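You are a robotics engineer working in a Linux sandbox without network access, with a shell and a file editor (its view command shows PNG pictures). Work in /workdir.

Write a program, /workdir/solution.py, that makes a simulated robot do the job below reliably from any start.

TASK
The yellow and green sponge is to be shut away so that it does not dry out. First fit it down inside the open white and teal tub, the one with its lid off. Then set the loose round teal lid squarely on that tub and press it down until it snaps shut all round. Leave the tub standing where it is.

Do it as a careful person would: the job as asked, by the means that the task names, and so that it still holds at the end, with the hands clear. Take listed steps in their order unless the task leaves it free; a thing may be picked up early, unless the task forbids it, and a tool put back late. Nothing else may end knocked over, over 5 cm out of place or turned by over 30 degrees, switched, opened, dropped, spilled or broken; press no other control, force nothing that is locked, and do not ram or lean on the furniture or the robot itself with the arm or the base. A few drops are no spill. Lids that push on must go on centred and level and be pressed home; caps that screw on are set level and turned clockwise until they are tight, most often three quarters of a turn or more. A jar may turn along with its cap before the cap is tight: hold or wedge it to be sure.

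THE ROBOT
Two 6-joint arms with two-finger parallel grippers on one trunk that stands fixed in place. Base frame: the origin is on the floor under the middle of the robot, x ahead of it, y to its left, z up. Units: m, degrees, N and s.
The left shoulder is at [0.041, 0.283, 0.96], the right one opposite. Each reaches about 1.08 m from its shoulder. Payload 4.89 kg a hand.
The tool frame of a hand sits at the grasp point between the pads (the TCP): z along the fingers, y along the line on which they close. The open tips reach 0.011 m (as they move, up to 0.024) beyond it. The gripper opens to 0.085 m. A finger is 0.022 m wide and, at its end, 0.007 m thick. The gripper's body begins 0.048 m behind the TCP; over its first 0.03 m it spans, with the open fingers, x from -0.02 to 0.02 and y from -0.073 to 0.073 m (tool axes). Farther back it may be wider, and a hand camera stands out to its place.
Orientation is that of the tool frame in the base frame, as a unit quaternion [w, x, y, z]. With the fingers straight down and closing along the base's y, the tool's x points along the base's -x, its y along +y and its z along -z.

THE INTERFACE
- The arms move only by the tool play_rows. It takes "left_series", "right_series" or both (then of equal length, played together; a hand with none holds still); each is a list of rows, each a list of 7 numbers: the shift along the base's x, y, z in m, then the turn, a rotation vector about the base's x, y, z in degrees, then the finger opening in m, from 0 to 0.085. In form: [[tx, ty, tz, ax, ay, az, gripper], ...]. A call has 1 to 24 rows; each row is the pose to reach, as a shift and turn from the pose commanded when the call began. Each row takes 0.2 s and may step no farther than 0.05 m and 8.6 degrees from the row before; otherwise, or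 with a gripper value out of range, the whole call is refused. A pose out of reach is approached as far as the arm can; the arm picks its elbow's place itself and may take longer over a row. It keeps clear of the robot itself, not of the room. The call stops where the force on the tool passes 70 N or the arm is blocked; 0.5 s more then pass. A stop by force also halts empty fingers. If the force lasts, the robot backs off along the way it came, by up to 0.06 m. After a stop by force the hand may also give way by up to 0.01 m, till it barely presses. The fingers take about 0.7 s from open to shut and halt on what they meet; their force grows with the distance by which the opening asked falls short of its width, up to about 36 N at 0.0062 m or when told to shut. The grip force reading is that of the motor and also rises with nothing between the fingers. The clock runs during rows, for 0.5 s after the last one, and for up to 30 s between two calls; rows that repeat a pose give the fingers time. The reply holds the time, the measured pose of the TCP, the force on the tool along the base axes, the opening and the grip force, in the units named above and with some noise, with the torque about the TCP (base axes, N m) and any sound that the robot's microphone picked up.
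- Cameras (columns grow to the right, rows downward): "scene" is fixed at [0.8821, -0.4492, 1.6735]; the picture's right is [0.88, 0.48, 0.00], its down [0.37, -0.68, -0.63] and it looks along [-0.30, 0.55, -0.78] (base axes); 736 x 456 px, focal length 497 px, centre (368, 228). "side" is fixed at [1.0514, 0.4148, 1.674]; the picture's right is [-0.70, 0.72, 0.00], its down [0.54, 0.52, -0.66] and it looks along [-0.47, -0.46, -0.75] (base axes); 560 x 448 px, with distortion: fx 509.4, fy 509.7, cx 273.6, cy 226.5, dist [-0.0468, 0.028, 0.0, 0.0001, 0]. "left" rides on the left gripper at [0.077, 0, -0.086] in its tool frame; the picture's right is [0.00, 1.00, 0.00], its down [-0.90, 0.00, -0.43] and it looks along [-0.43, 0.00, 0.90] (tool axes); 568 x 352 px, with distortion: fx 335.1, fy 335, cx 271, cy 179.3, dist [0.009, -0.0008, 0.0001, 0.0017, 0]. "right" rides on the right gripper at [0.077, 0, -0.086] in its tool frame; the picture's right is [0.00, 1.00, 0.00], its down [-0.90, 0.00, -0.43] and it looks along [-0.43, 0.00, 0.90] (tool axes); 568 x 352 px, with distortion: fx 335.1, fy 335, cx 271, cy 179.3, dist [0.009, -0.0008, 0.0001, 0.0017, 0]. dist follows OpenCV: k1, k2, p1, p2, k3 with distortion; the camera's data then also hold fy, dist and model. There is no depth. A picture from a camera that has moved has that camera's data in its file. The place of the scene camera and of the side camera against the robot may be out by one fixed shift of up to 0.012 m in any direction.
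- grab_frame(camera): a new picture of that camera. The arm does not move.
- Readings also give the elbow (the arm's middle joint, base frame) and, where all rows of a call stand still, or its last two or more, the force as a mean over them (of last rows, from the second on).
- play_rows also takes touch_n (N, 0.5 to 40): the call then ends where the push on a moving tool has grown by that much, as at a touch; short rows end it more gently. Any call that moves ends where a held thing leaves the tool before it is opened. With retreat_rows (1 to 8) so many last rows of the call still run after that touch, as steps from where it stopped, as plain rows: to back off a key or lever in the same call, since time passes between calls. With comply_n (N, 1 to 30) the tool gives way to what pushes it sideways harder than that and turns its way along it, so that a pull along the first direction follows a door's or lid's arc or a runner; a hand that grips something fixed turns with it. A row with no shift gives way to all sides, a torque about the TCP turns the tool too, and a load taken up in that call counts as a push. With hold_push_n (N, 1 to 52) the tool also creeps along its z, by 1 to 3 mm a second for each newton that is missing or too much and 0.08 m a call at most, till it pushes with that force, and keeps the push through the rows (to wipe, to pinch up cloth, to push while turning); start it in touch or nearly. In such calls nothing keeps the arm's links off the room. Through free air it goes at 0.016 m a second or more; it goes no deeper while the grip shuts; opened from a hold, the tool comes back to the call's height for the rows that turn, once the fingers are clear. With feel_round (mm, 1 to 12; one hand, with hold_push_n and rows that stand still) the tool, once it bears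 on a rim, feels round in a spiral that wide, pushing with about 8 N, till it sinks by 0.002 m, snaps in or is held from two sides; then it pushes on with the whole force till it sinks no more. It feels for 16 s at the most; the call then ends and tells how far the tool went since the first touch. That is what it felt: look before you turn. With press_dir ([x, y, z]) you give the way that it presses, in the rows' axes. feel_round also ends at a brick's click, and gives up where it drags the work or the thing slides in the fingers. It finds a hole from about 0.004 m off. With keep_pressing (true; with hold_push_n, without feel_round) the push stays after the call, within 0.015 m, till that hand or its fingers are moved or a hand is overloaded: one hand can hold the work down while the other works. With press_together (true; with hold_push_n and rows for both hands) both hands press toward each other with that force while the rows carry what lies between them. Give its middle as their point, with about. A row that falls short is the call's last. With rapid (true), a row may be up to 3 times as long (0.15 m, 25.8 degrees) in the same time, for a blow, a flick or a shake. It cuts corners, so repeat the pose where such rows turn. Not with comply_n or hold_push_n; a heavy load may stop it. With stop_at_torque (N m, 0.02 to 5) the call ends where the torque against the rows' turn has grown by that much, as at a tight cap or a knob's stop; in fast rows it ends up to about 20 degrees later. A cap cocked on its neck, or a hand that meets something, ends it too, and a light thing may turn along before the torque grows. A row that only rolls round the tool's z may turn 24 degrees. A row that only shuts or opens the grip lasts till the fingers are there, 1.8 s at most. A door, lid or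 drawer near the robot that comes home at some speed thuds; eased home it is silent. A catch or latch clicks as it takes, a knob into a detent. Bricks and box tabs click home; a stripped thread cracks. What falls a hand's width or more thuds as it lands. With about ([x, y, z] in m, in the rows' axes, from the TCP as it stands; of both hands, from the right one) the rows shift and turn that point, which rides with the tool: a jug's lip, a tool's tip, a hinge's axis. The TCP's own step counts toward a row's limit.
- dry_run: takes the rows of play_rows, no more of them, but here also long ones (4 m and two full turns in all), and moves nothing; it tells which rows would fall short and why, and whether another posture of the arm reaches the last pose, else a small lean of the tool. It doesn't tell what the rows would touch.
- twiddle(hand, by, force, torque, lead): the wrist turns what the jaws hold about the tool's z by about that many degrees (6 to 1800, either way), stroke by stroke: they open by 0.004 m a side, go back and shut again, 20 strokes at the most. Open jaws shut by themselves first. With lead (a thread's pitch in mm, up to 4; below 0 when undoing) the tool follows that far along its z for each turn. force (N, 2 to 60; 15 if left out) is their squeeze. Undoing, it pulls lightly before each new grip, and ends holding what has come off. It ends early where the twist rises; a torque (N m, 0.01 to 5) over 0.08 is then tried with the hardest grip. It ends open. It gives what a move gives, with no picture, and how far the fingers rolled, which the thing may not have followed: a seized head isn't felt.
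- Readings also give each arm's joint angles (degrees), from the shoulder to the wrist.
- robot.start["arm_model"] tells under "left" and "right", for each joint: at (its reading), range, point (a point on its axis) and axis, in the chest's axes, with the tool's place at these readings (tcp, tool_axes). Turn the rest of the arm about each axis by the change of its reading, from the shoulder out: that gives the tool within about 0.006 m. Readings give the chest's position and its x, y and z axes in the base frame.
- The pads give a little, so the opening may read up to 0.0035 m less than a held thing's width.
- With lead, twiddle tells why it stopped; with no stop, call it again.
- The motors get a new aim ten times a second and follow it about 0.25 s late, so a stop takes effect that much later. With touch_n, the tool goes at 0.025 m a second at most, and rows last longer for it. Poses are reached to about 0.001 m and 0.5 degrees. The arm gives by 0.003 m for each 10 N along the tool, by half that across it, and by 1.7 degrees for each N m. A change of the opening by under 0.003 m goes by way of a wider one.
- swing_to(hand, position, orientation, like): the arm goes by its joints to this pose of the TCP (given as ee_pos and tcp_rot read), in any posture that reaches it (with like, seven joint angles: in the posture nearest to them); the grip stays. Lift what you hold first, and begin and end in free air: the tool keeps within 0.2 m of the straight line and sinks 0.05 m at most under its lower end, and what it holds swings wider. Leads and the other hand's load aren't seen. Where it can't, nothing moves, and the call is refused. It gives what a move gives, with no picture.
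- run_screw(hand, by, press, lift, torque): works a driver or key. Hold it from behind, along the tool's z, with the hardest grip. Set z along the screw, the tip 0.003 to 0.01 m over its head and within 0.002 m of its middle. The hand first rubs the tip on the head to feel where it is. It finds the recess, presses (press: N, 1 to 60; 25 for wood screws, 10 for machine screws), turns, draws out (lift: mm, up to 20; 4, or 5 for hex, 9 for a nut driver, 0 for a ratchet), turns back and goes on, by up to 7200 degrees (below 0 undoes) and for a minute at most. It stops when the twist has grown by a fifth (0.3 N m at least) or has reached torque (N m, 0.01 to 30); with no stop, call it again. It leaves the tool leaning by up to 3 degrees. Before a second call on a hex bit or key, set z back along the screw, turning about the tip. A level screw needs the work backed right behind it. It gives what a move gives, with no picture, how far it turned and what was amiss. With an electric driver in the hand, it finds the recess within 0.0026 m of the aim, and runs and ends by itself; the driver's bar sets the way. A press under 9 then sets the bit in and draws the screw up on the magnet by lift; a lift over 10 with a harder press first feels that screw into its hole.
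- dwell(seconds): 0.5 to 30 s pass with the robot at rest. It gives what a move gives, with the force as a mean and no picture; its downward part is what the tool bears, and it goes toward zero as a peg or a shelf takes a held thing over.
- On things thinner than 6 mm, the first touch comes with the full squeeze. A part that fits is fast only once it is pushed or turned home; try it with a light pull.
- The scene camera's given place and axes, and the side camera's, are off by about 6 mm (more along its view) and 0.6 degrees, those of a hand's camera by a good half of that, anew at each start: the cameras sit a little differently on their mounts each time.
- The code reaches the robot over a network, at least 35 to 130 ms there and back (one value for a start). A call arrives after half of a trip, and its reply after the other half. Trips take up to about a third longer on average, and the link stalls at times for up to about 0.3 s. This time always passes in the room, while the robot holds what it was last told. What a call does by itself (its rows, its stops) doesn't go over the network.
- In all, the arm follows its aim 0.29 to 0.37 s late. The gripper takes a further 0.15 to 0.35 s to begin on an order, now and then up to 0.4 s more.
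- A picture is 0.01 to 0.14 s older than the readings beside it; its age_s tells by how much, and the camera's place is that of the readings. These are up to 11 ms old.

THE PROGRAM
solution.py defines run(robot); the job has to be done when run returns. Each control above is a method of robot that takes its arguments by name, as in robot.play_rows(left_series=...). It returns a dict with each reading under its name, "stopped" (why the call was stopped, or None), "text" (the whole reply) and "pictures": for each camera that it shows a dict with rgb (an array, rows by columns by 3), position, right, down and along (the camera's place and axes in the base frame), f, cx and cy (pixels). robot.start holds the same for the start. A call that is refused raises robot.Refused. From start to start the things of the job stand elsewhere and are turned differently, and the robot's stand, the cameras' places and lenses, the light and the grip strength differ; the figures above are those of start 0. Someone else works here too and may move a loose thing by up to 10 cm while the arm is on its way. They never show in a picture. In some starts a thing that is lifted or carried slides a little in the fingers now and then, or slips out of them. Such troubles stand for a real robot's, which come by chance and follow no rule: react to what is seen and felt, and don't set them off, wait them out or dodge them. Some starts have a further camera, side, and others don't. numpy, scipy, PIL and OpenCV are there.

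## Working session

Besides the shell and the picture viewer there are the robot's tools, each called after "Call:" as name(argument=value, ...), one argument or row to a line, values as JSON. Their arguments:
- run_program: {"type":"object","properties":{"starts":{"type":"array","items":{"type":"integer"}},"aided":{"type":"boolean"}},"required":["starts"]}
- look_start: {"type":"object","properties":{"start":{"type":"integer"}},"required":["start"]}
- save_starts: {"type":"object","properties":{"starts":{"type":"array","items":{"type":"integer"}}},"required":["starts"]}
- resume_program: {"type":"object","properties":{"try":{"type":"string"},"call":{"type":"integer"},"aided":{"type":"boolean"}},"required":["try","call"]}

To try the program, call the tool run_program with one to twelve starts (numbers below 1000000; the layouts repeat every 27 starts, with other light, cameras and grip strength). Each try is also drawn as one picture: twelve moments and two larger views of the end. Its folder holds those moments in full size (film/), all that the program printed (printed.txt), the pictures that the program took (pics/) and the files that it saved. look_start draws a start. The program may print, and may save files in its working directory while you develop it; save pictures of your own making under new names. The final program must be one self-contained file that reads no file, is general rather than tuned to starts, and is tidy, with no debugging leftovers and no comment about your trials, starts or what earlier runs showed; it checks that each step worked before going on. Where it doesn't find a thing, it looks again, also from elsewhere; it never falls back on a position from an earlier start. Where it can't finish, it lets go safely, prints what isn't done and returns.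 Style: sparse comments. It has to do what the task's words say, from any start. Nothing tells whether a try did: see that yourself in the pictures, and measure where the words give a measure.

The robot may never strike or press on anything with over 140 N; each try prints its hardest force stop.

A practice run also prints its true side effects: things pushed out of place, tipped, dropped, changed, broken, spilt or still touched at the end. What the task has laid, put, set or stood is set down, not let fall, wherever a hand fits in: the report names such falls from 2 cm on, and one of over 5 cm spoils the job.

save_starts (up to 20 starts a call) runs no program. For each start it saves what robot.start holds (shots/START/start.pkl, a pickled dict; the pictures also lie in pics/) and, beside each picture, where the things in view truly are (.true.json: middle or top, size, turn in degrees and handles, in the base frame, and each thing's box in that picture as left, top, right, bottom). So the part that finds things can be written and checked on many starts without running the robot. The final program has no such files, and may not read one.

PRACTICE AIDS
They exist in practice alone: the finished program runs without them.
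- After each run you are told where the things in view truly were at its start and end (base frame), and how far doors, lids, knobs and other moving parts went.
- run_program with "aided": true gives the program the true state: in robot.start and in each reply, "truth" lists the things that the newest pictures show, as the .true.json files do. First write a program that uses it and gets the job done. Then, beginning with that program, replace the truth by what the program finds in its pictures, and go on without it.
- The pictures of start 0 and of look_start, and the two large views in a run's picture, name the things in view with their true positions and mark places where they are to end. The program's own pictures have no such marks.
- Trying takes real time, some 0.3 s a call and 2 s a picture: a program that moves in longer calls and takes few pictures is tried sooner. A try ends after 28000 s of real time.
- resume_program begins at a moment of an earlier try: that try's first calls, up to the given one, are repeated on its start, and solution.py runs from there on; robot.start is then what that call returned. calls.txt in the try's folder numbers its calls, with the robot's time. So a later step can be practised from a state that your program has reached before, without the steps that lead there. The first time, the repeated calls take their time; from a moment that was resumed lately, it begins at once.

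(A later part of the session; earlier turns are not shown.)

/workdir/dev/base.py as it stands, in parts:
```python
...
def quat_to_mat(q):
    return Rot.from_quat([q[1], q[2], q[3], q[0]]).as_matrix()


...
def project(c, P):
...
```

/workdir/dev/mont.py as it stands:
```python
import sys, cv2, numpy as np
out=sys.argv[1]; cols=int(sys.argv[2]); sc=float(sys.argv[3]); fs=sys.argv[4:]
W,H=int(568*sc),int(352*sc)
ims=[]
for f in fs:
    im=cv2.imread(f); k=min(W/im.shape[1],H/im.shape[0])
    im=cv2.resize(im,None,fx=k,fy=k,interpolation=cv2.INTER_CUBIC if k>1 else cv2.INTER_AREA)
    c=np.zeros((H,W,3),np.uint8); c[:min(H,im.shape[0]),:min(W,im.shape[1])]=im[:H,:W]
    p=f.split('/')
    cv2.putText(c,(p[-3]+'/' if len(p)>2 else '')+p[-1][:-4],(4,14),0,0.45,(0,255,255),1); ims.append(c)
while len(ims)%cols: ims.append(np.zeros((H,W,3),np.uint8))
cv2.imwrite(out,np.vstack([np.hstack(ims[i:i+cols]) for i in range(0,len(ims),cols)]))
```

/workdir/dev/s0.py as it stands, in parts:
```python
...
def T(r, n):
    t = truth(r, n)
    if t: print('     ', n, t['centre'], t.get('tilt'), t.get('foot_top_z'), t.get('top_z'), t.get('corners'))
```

Call:
resume_program(
  try="006_start0",
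  call=43,
  aided=true,
)

```text
start 0: the program ran to its end; ended at 136 s after 41 calls; force stops 1, the hardest at 70 N; side effects: none; picture: runs/007_start0/film.png
truly, at the start (base frame, m): sponge middle [0.868, -0.094, 0.874]; stain powder tub middle [0.735, 0.004, 0.921], turned 56.0 degrees
truly, at the end (base frame, m): sponge middle [0.733, 0.002, 0.911]; stain powder tub middle [0.737, 0.004, 0.921], turned 56.0 degrees; lid middle [0.737, 0.004, 0.982], turned -114.0 degrees; brown wax tin's lid middle [1.02, 0.07, 0.878], turned -90.0 degrees; brown wax tin middle [1.02, 0.07, 0.869], turned -90.0 degrees; left brown Gresparo loafer middle [1.13, -0.055, 0.9], turned 0.0 degrees; polishing brush middle [1.08, 0.162, 0.877], turned 8.0 degrees
truly, parts that move: right cupboard door turns from 0 (shut) to 95 (open) degrees: 0 at the start, 0 to 0 on the way, 0 at the end; top drawer slides from 0 (shut) to 440 (open) mm: 0 at the start, 0 to 0 on the way, 0 at the end
] at [0.7351, 0.0029, 1.01] F [-4.7, -3.6, 44.8] T [-0.05, 0.21, 0.02] w 0.0 25.4 stop  J [22.4, 43.7, 0.0, 48.7, 92.7, 90.0, 22.3] []
      lid [0.736, 0.004, 0.982] 0 [0.977, 0.987] None None
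      stain powder tub [0.736, 0.004, 0.921] 0 [0.858, 0.983] None None
[]
right goal [0.7351 0.0029 0.9946] at [0.7377, 0.0028, 1.0106] F [-0.1, -1.0, 5.1] T [-0.01, 0.07, 0.02] w 0.0 25.9 stop stopped in row 17 (right hand): the force on the tool passed its limit J [22.3, 43.8, 0.0, 48.3, 92.6, 90.1, 22.2] []
      lid [0.737, 0.004, 0.982] 0 [0.977, 0.987] None None
      stain powder tub [0.737, 0.004, 0.921] 0 [0.858, 0.983] None None
['stops so far: 1, the hardest at 70 N', 'stopped in row 17 (right hand): the force on the tool passed its limit at 70 N (the readings are from after the stop); the commanded pose is now the measured one']
right goal [0.7377 0.0028 1.0071] at [0.7375, 0.0029, 1.0104] F [1.8, -0.3, 9.4] T [0.01, 0.02, -0.02] w 0.0 25.8 stop  J [22.4, 43.8, 0.0, 48.4, 92.6, 90.2, 22.3] []
      lid [0.737, 0.004, 0.982] 0 [0.977, 0.987] None None
      stain powder tub [0.737, 0.004, 0.921] 0 [0.858, 0.983] None None
['stops so far: 1, the hardest at 70 N']
right goal [0.7375 0.0029 1.0056] at [0.7376, 0.0028, 1.0102] F [-0.5, -3.2, 18.9] T [-0.05, 0.08, -0.01] w 0.0 26.2 stop  J [22.3, 44.0, 0.0, 48.1, 92.4, 89.9, 22.2] []
      lid [0.737, 0.004, 0.982] 0 [0.977, 0.987] None None
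      stain powder tub [0.737, 0.004, 0.921] 0 [0.858, 0.983] None None
['stops so far: 1, the hardest at 70 N']
right goal [0.7376 0.0028 1.0025] at [0.738, 0.0029, 1.0102] F [0.7, -2.9, 32.4] T [-0.04, -0.03, 0.15] w 0.0 26.1 stop  J [22.3, 44.2, 0.0, 47.6, 91.9, 89.9, 22.5] []
      lid [0.737, 0.004, 0.982] 0 [0.977, 0.987] None None
      stain powder tub [0.737, 0.004, 0.921] 0 [0.858, 0.983] None None
['stops so far: 1, the hardest at 70 N']
right goal [0.738  0.0029 0.9985] at [0.7378, 0.003, 1.0101] F [-0.8, -2.7, 53.5] T [-0.05, 0.21, 0.01] w 0.0 25.6 stop  J [22.3, 44.1, 0.0, 48.1, 92.5, 90.0, 22.5] []
      lid [0.737, 0.004, 0.982] 0 [0.977, 0.987] None None
      stain powder tub [0.737, 0.004, 0.921] 0 [0.858, 0.983] None None
['stops so far: 1, the hardest at 70 N']
right goal [0.735 0.004 1.083] at [0.7346, 0.0042, 1.0526] F [0.2, -0.5, -0.3] T [-0.01, 0.0, 0.01] w 0.0 28.6 stop  J [22.4, 44.8, 0.0, 40.1, 83.8, 89.7, 22.1] []
      lid [0.737, 0.004, 0.982] 0 [0.977, 0.987] None None
      stain powder tub [0.737, 0.004, 0.921] 0 [0.858, 0.983] None None
```

```bash
cd /workdir; R=runs/007_start0; sed -e "s/J \[[^]]*\]//" -e 's/None None//' -e 's/stain powder //' -e 's/stopped in row//' $R/printed.txt | python3 -c "
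import sys,re
t=sys.stdin.read()
t=re.sub(r'\n\s{3,}',' | ',t); t=re.sub(r'goal (None|\[[^]]*\]) ','',t); t=re.sub(r'T \[[^]]*\] ','',t); t=re.sub(r'0 \[0.858, 0.983\]','',t); t=re.sub(r'\n\[\]','',t)
print(t[:5200])"; P=$R/pics; python3 dev/mont.py pics/a.png 3 1.0 $(ls $P/*.png | grep -v /000_)
```

```text
right at [0.6588, -0.149, 1.1517] F [0.2, -0.1, -0.5] w 0.0851 0.1 stop   []
left at [0.663, 0.032, 1.0139] F [0.5, -0.3, -0.3] w 0.0091 35.6 stop   [] | lid [0.722, 0.009, 1.01] 4 [1.002, 1.019]  | tub [0.735, 0.004, 0.921]  
left at [0.6627, 0.0321, 0.991] F [-0.5, -0.6, -0.8] w 0.0091 35.6 stop  17 (left hand): the force on the tool changed by as muc  [] | lid [0.721, 0.009, 0.989] 2 [0.982, 0.996]  | tub [0.735, 0.004, 0.921]  
left at [0.6627, 0.0322, 0.9913] F [-0.8, -0.1, 0.0] w 0.0161 0.1 stop   [] | lid [0.721, 0.009, 0.988] 0 [0.983, 0.993]  | tub [0.735, 0.004, 0.921]  
left at [0.6627, 0.0322, 0.9913] F [-0.1, 0.1, 0.4] w 0.0301 0.0 stop   [] | lid [0.721, 0.009, 0.986] 6 [0.975, 0.998]  | tub [0.735, 0.004, 0.921]  
left at [0.6387, 0.0407, 0.9917] F [0.4, -0.3, -0.4] w 0.0301 0.2 stop   [] | lid [0.72, 0.009, 0.986] 7 [0.973, 0.999]  | tub [0.735, 0.004, 0.921]  
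left at [0.6387, 0.0406, 0.9917] F [-0.1, 1.0, -1.2] w 0.0 27.8 stop   [] | lid [0.72, 0.009, 0.986] 7 [0.973, 0.999]  | tub [0.735, 0.004, 0.921]  
left at [0.6456, 0.0369, 0.9845] F [-0.9, -0.4, -0.3] w 0.0 28.0 stop   [] | lid [0.72, 0.009, 0.986] 7 [0.974, 0.999]  | tub [0.735, 0.004, 0.921]  
left at [0.6475, 0.0355, 0.9836] F [0.3, -0.7, 0.8] w 0.0 28.1 stop   [] | lid [0.723, 0.008, 0.987] 7 [0.975, 0.999]  | tub [0.735, 0.004, 0.921]  
left at [0.6531, 0.0338, 0.9835] F [0.5, 0.4, -0.5] w 0.0 28.5 stop   [] | lid [0.727, 0.005, 0.99] 11 [0.974, 1.006]  | tub [0.735, 0.004, 0.921]  
left at [0.6545, 0.0333, 0.9848] F [-0.1, 0.0, 0.2] w 0.0 28.1 stop   [] | lid [0.728, 0.003, 0.986] 6 [0.974, 0.999]  | tub [0.735, 0.004, 0.921]  
left at [0.6561, 0.0331, 0.9839] F [-0.9, 0.3, -0.7] w 0.0 28.0 stop   [] | lid [0.73, 0.003, 0.986] 5 [0.974, 0.998]  | tub [0.735, 0.004, 0.921]  
left at [0.6589, 0.0308, 0.9834] F [0.1, 0.1, 0.2] w 0.0 28.1 stop   [] | lid [0.734, 0.004, 0.986] 4 [0.975, 0.996]  | tub [0.735, 0.004, 0.921]  
left at [0.66, 0.0321, 0.9846] F [0.0, 0.2, 0.5] w 0.0 28.1 stop   [] | lid [0.735, 0.004, 0.983] 0 [0.979, 0.988]  | tub [0.735, 0.004, 0.921]  
left at [0.6614, 0.0311, 0.9829] F [-1.7, 0.3, 1.1] w 0.0 25.8 stop   [] | lid [0.736, 0.003, 0.984] 1 [0.978, 0.991]  | tub [0.736, 0.004, 0.921]  
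left at [0.5845, 0.0581, 0.9836] F [1.0, 0.0, 0.7] w 0.0 28.3 stop   [] | lid [0.736, 0.003, 0.983] 0 [0.979, 0.988]  | tub [0.736, 0.004, 0.921]  
right at [0.7343, 0.0058, 1.0535] F [-0.6, -0.3, 0.3] w 0.0 29.2 stop   [] | lid [0.736, 0.003, 0.983] 0 [0.979, 0.988]  | tub [0.736, 0.004, 0.921]  
right at [0.7348, 0.0023, 1.0121] F [0.0, -0.2, 1.1] w 0.0 25.9 stop  16 (right hand): the force on the tool changed by as mu  [] | lid [0.736, 0.004, 0.983] 0 [0.979, 0.988]  | tub [0.736, 0.004, 0.921]  
right at [0.7352, 0.0027, 1.012] F [-2.4, -0.8, 3.9] w 0.0 25.6 stop   [] | lid [0.736, 0.004, 0.983] 0 [0.979, 0.988]  | tub [0.736, 0.004, 0.921]  
right at [0.7351, 0.0027, 1.0118] F [-2.1, -0.3, 8.4] w 0.0 26.2 stop   [] | lid [0.736, 0.004, 0.983] 0 [0.978, 0.988]  | tub [0.736, 0.004, 0.921]  
right at [0.7352, 0.0027, 1.0104] F [-1.2, -1.1, 15.6] w 0.0 25.9 stop   ['heard: snap'] | lid [0.736, 0.004, 0.982] 0 [0.977, 0.987]  | tub [0.736, 0.004, 0.921]  
['heard: snap']
right at [0.735, 0.0027, 1.0102] F [-0.3, -0.1, 26.3] w 0.0 25.9 stop   [] | lid [0.736, 0.004, 0.982] 0 [0.977, 0.987]  | tub [0.736, 0.004, 0.921]  
right at [0.7351, 0.0029, 1.01] F [-4.7, -3.6, 44.8] w 0.0 25.4 stop   [] | lid [0.736, 0.004, 0.982] 0 [0.977, 0.987]  | tub [0.736, 0.004, 0.921]  
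right at [0.7377, 0.0028, 1.0106] F [-0.1, -1.0, 5.1] w 0.0 25.9 stop  17 (right hand): the force on the tool passed its limit  [] | lid [0.737, 0.004, 0.982] 0 [0.977, 0.987]  | tub [0.737, 0.004, 0.921]  
['stops so far: 1, the hardest at 70 N', ' 17 (right hand): the force on the tool passed its limit at 70 N (the readings are from after the stop); the commanded pose is now the measured one']
right at [0.7375, 0.0029, 1.0104] F [1.8, -0.3, 9.4] w 0.0 25.8 stop   [] | lid [0.737, 0.004, 0.982] 0 [0.977, 0.987]  | tub [0.737, 0.004, 0.921]  
['stops so far: 1, the hardest at 70 N']
right at [0.7376, 0.0028, 1.0102] F [-0.5, -3.2, 18.9] w 0.0 26.2 stop   [] | lid [0.737, 0.004, 0.982] 0 [0.977, 0.987]  | tub [0.737, 0.004, 0.921]  
['stops so far: 1, the hardest at 70 N']
right at [0.738, 0.0029, 1.0102] F [0.7, -2.9, 32.4] w 0.0 26.1 stop   [] | lid [0.737, 0.004, 0.982] 0 [0.977, 0.987]  | tub [0.737, 0.004, 0.921]  
['stops so far: 1, the hardest at 70 N']
right at [0.7378, 0.003, 1.0101] F [-0.8, -2.7, 53.5] w 0.0 25.6 stop   [] | lid [0.737, 0.004, 0.982] 0 [0.977, 0.987]  | tub [0.737, 0.004, 0.921]  
['stops so far: 1, the hardest at 70 N']
right at [0.7346, 0.0042, 1.0526] F [0.2, -0.5, -0.3] w 0.0 28.6 stop   [] | lid [0.737, 0.004, 0.982] 0 [0.977, 0.987]  | tub [0.737, 0.004, 0.921]  
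```

View /workdir/pics/a.png

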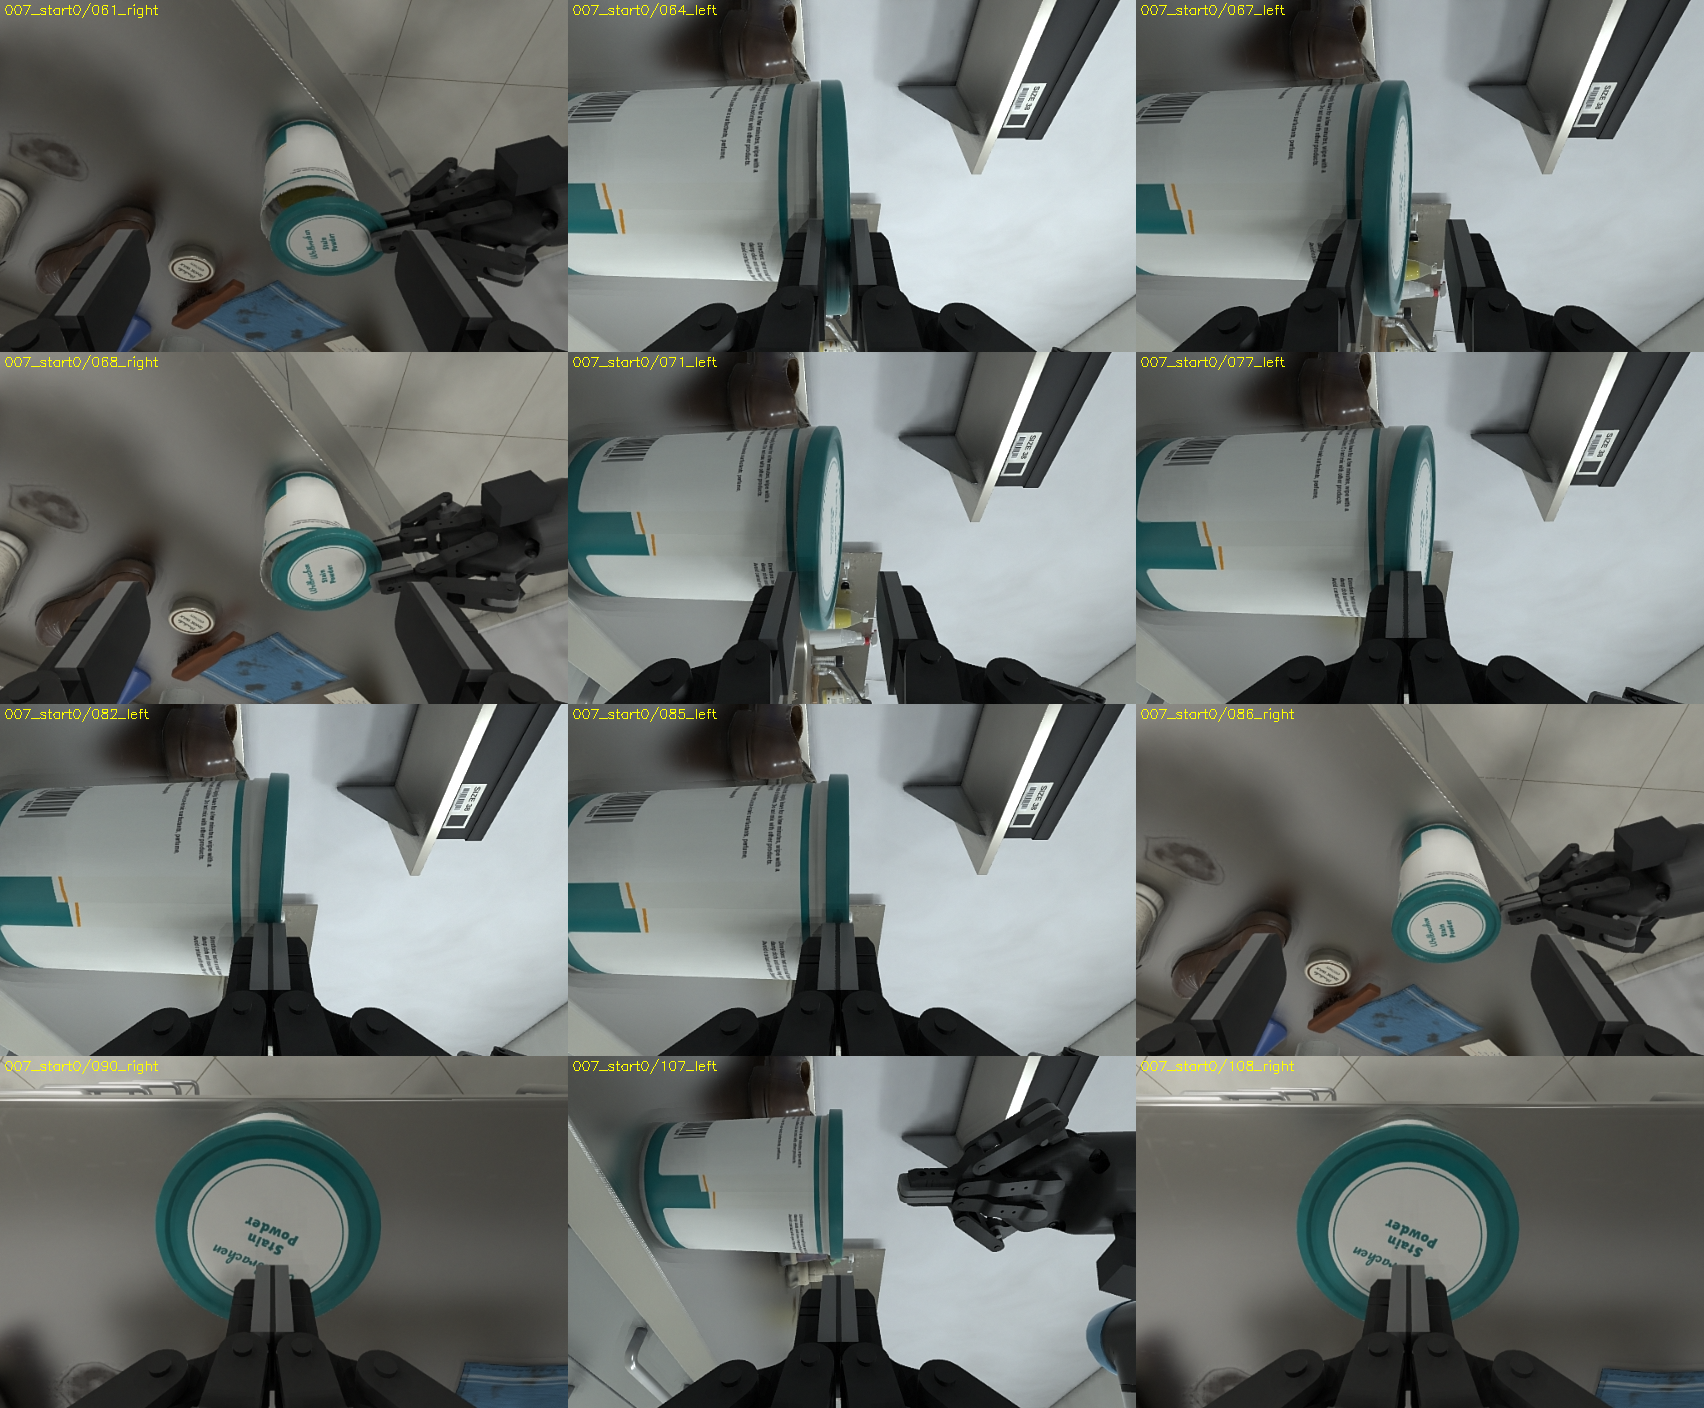

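```bash
cd /workdir; cat > dev/t2.py <<'EOF'
import sys; sys.path.insert(0,'dev')
from base import *
import pickle
np.set_printoptions(precision=4,suppress=True,linewidth=150)
ims=[]
acc=0
for s in range(40):
    d=pickle.load(open(f'shots/{s}/start.pkl','rb'))
    for h in ('left','right'):
        c=d['pictures'][h]; p=np.array(d[h+'_ee_pos']); R=quat_to_mat(d[h+'_tcp_rot'])
        if s<5: print(s,h,R.T@(c['position']-p),R.T@c['along'],R.T@c['right'],c['f'],c['cx'],c['cy'],c['rgb'].shape,d[h+'_gripper_width'])
        ys=np.arange(-0.07,0.07,0.00025); zs=np.arange(0.025,-0.035,-0.00025)
        Z,Y=np.meshgrid(zs,ys,indexing='ij')
        P=np.c_[np.full(Z.size,0.011),Y.ravel(),Z.ravel()]@R.T+p
        uv=project(c,P).astype(np.float32).reshape(*Z.shape,2)
        im=cv2.remap(c['rgb'][...,::-1],uv[...,0],uv[...,1],cv2.INTER_CUBIC)
        im=(255*(im/255.)**0.6).astype(np.uint8)
        acc=acc+im.astype(float)
        for y in (-0.0425,0.0425): cv2.circle(im,(int((y+0.07)/0.00025),int((0.025-0.011)/0.00025)),2,(0,0,255),-1)
        if s<7: ims.append(im)
ims.append((acc/80).astype(np.uint8))
cv2.imwrite('pics/a.png',np.vstack([np.hstack(ims[i:i+3]) for i in range(0,15,3)]))
EOF
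python3 dev/t2.py
```

```text
0 left [ 0.0765 -0.0005 -0.0863] [-0.4307  0.      0.9026] [0.0003 1.     0.0001] 335.1 271.0 179.3 (352, 568, 3) 0.0851
0 right [ 0.0771 -0.0001 -0.0856] [-0.4296  0.0005  0.903 ] [ 0.0007  1.     -0.0003] 335.1 271.0 179.3 (352, 568, 3) 0.0851
1 left [ 0.0774  0.0002 -0.0862] [-0.4297  0.0013  0.903 ] [ 0.0005  1.     -0.0013] 335.1 271.0 179.3 (352, 568, 3) 0.0851
1 right [ 0.0763  0.0002 -0.0859] [-0.4291  0.0018  0.9033] [ 0.0005  1.     -0.0019] 335.1 271.0 179.3 (352, 568, 3) 0.0853
2 left [ 0.0766 -0.0006 -0.0865] [-0.4302 -0.0002  0.9027] [0.0009 1.     0.0007] 335.1 271.0 179.3 (352, 568, 3) 0.085
2 right [ 0.0772  0.     -0.0859] [-0.4295  0.0006  0.9032] [ 0.0008  1.     -0.0003] 335.1 271.0 179.3 (352, 568, 3) 0.0854
3 left [ 0.077   0.0005 -0.0863] [-0.43   -0.0008  0.9029] [-0.0009  1.      0.0006] 335.1 271.0 179.3 (352, 568, 3) 0.0853
3 right [ 0.0761  0.0003 -0.0854] [-0.4303 -0.0005  0.9026] [-0.0007  1.      0.0002] 335.1 271.0 179.3 (352, 568, 3) 0.0851
4 left [ 0.0775  0.0003 -0.0865] [-0.4313 -0.0011  0.9022] [-0.0004  1.      0.001 ] 335.1 271.0 179.3 (352, 568, 3) 0.0852
4 right [ 0.0765  0.0004 -0.0853] [-0.4311 -0.001   0.9023] [-0.0001  1.      0.0012] 335.1 271.0 179.3 (352, 568, 3) 0.0853
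```

View /workdir/pics/a.png

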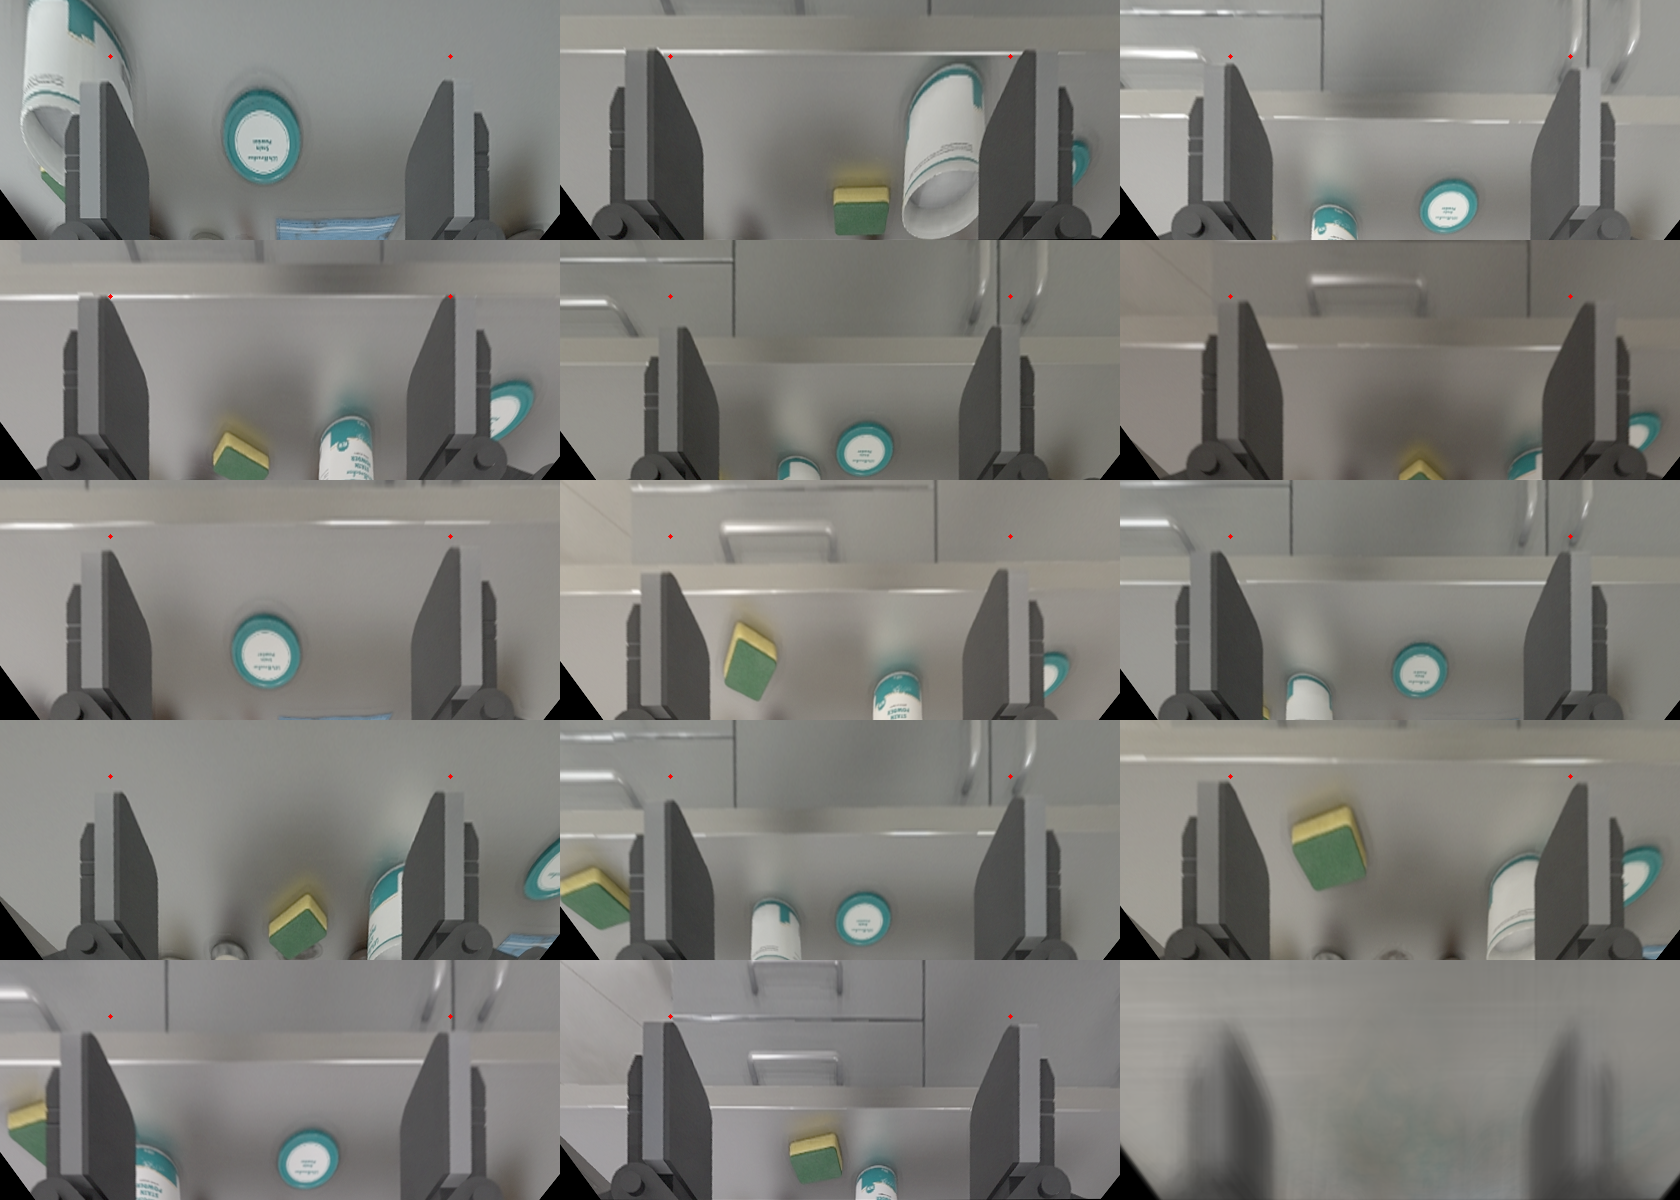

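```bash
cd /workdir; cat > dev/t3.py <<'EOF'
import sys; sys.path.insert(0,'dev')
from base import *
import pickle
from scipy.optimize import minimize
from scipy.ndimage import map_coordinates
np.set_printoptions(precision=2,suppress=True,linewidth=150)

def segs(w,P):
    a,b,tip,bot,tipc,inn=P
    h=w/2
    S=[]
    for s in (1,-1):
        # start, end, direction (tool) in which the picture gets brighter
        S+=[((0.011,s*(h+a),tip-0.004),(0.011,s*(h+a),bot+0.003),(0,s,0)),
            ((0.011,s*(h+b),tip-0.012),(0.011,s*(h+b),bot+0.003),(0,-s,0)),
            ((0.008,s*(h+inn),tipc),(-0.008,s*(h+inn),tipc),(0,0,1)),
            ((-0.011,s*(h+inn),tip-0.004),(-0.011,s*(h+inn),tip-0.022),(0,-s,0)),
            ((0.011,s*(h+a+0.001),bot),(0.011,s*(h+b-0.001),bot),(0,0,1))]
    return S
def pts(w,P):
    X=[];D=[];N=[]
    for a,b,n in segs(w,P):
        for t in np.linspace(0,1,10):
            X.append(np.array(a)*(1-t)+np.array(b)*t); D.append(np.array(b)-a); N.append(n)
    return np.array(X),np.array(D),np.array(N,float)
class V:
    def __init__(s,c,p,R,w):
        s.c,s.p,s.R,s.w=c,p,R,w
        g=np.log(c['rgb'].astype(np.float32).mean(2)+8)
        s.G={}
        for sg in (2.0,0.8):
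            b=cv2.GaussianBlur(g,(0,0),sg)
            s.G[sg]=(cv2.Sobel(b,cv2.CV_32F,1,0)/8*sg,cv2.Sobel(b,cv2.CV_32F,0,1)/8*sg)
    def score(s,T,P,sg):
        X,D,N=pts(s.w,P)
        W=lambda X:project(s.c,X@s.R.T+s.p)
        u=W(X); t=W(X+D*0.01)-u; n=np.c_[-t[:,1],t[:,0]]; n/=np.linalg.norm(n,axis=1)[:,None]
        n*=np.sign(((W(X+N*0.001)-u)*n).sum(1))[:,None]
        T=np.atleast_2d(T)
        u=W((X[None]-T[:,None]).reshape(-1,3))
        gx,gy=[map_coordinates(g,u.T[::-1],order=1).reshape(len(T),-1) for g in s.G[sg]]
        return np.tanh((gx*n[:,0]+gy*n[:,1])/0.2).mean(1)
    def fit(s,P):
        r=np.arange(-0.012,0.0121,0.0015)
        T=np.array(np.meshgrid(r,r,r)).reshape(3,-1).T
        t=T[s.score(T,P,2.0).argmax()]
        for st,sg in ((0.0006,2.0),(0.0003,0.8),(0.0001,0.8)):
            r=np.arange(-3,4)*st
            T=t+np.array(np.meshgrid(r,r,r)).reshape(3,-1).T
            sc=s.score(T,P,sg); t=T[sc.argmax()]
        s.t=t; return t,sc.max()
Vs=[]
for s in range(40):
    d=pickle.load(open(f'shots/{s}/start.pkl','rb'))
    for h in ('left','right'):
        c=d['pictures'][h]; p=np.array(d[h+'_ee_pos']); R=quat_to_mat(d[h+'_tcp_rot'])
        c=dict(c); c['position']=p+R@[0.077,0,-0.086]; c['right']=R@[0,1,0]; c['down']=R@[-0.9029,0,-0.4299]; c['along']=R@[-0.4299,0,0.9029]
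        Vs.append(V(c,p,R,0.085))
P=np.array([0.0013,0.0065,0.011,-0.0265,0.011,0.0])
for it in range(3):
    res=[v.fit(P) for v in Vs]
    T=np.array([r[0] for r in res])*1000
    print(P*1000,'mean',T.mean(0),'sd',T.std(0),'score',np.sort([r[1] for r in res])[[0,1,2,10,40,79]])
    f=lambda x:-np.mean([v.score(v.t,np.r_[x[:2]/1000,0.011,x[2]/1000,0.011,0],0.8)[0] for v in Vs[:30]])
    o=minimize(f,P[[0,1,3]]*1000,method='Powell',options=dict(xtol=0.02,maxfev=80,direc=np.eye(3)*0.3)); P[[0,1,3]]=o.x/1000
print(T[:8]); print(np.linalg.norm(T,axis=1).round(1))
ims=[]
for v in Vs[:4]:
    im=cv2.resize((255*(v.c['rgb'][200:352,370:540,::-1]/255.)**0.6).astype(np.uint8),None,fx=3,fy=3,interpolation=cv2.INTER_CUBIC)
    for u in project(v.c,(pts(v.w,P)[0]-v.t)@v.R.T+v.p): cv2.circle(im,(int((u[0]-370+.5)*3),int((u[1]-200+.5)*3)),1,(0,0,255),-1)
    ims.append(im)
cv2.imwrite('pics/a.png',np.hstack(ims[:3]))
EOF
time python3 dev/t3.py
```

```text
[  1.3   6.5  11.  -26.5  11.    0. ] mean [-0.73  0.14  0.58] sd [2.57 1.92 3.55] score [0.57 0.6  0.62 0.68 0.73 0.83]
[  1.32   6.48  11.   -26.46  11.     0.  ] mean [-0.72  0.14  0.6 ] sd [2.56 1.92 3.56] score [0.57 0.6  0.62 0.68 0.73 0.83]
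[  1.33   6.48  11.   -26.44  11.     0.  ] mean [-0.72  0.14  0.61] sd [2.57 1.92 3.56] score [0.57 0.6  0.62 0.68 0.73 0.83]
[[-1.   0.5  2.9]
 [-6.2 -0.2  4.9]
 [-0.5 -0.1  0.5]
 [-1.7  1.3 -1.7]
 [ 5.  -0.3 -4. ]
 [-1.  -3.9 -0. ]
 [-1.5  0.2  1.6]
 [-0.4  1.7  4.8]]
[ 3.1  7.9  0.7  2.7  6.4  4.   2.2  5.1  3.6  5.6  4.7  5.3  6.1  0.8 10.   6.3  2.9  1.   1.9  2.8  4.7  2.5  6.6  3.9  2.7  6.4  2.8  5.8  6.3
  4.2  4.2  2.4  1.6  6.1  3.4  8.8  5.9  5.1  3.   2.6  4.6  4.1  9.5  7.3  3.7  3.3  7.4  2.8  7.8  3.8  6.7  2.6  7.   4.9  3.2  4.7  5.   3.3
  2.9  5.1  5.2  5.5  5.3  5.9  2.6  4.8  3.5  4.5  6.7  6.3  4.8  2.6  2.8  5.6  1.9  1.3  6.   2.8  3.5  3.3]
real	0m20.676s
user	0m33.573s
sys	0m2.823s
```

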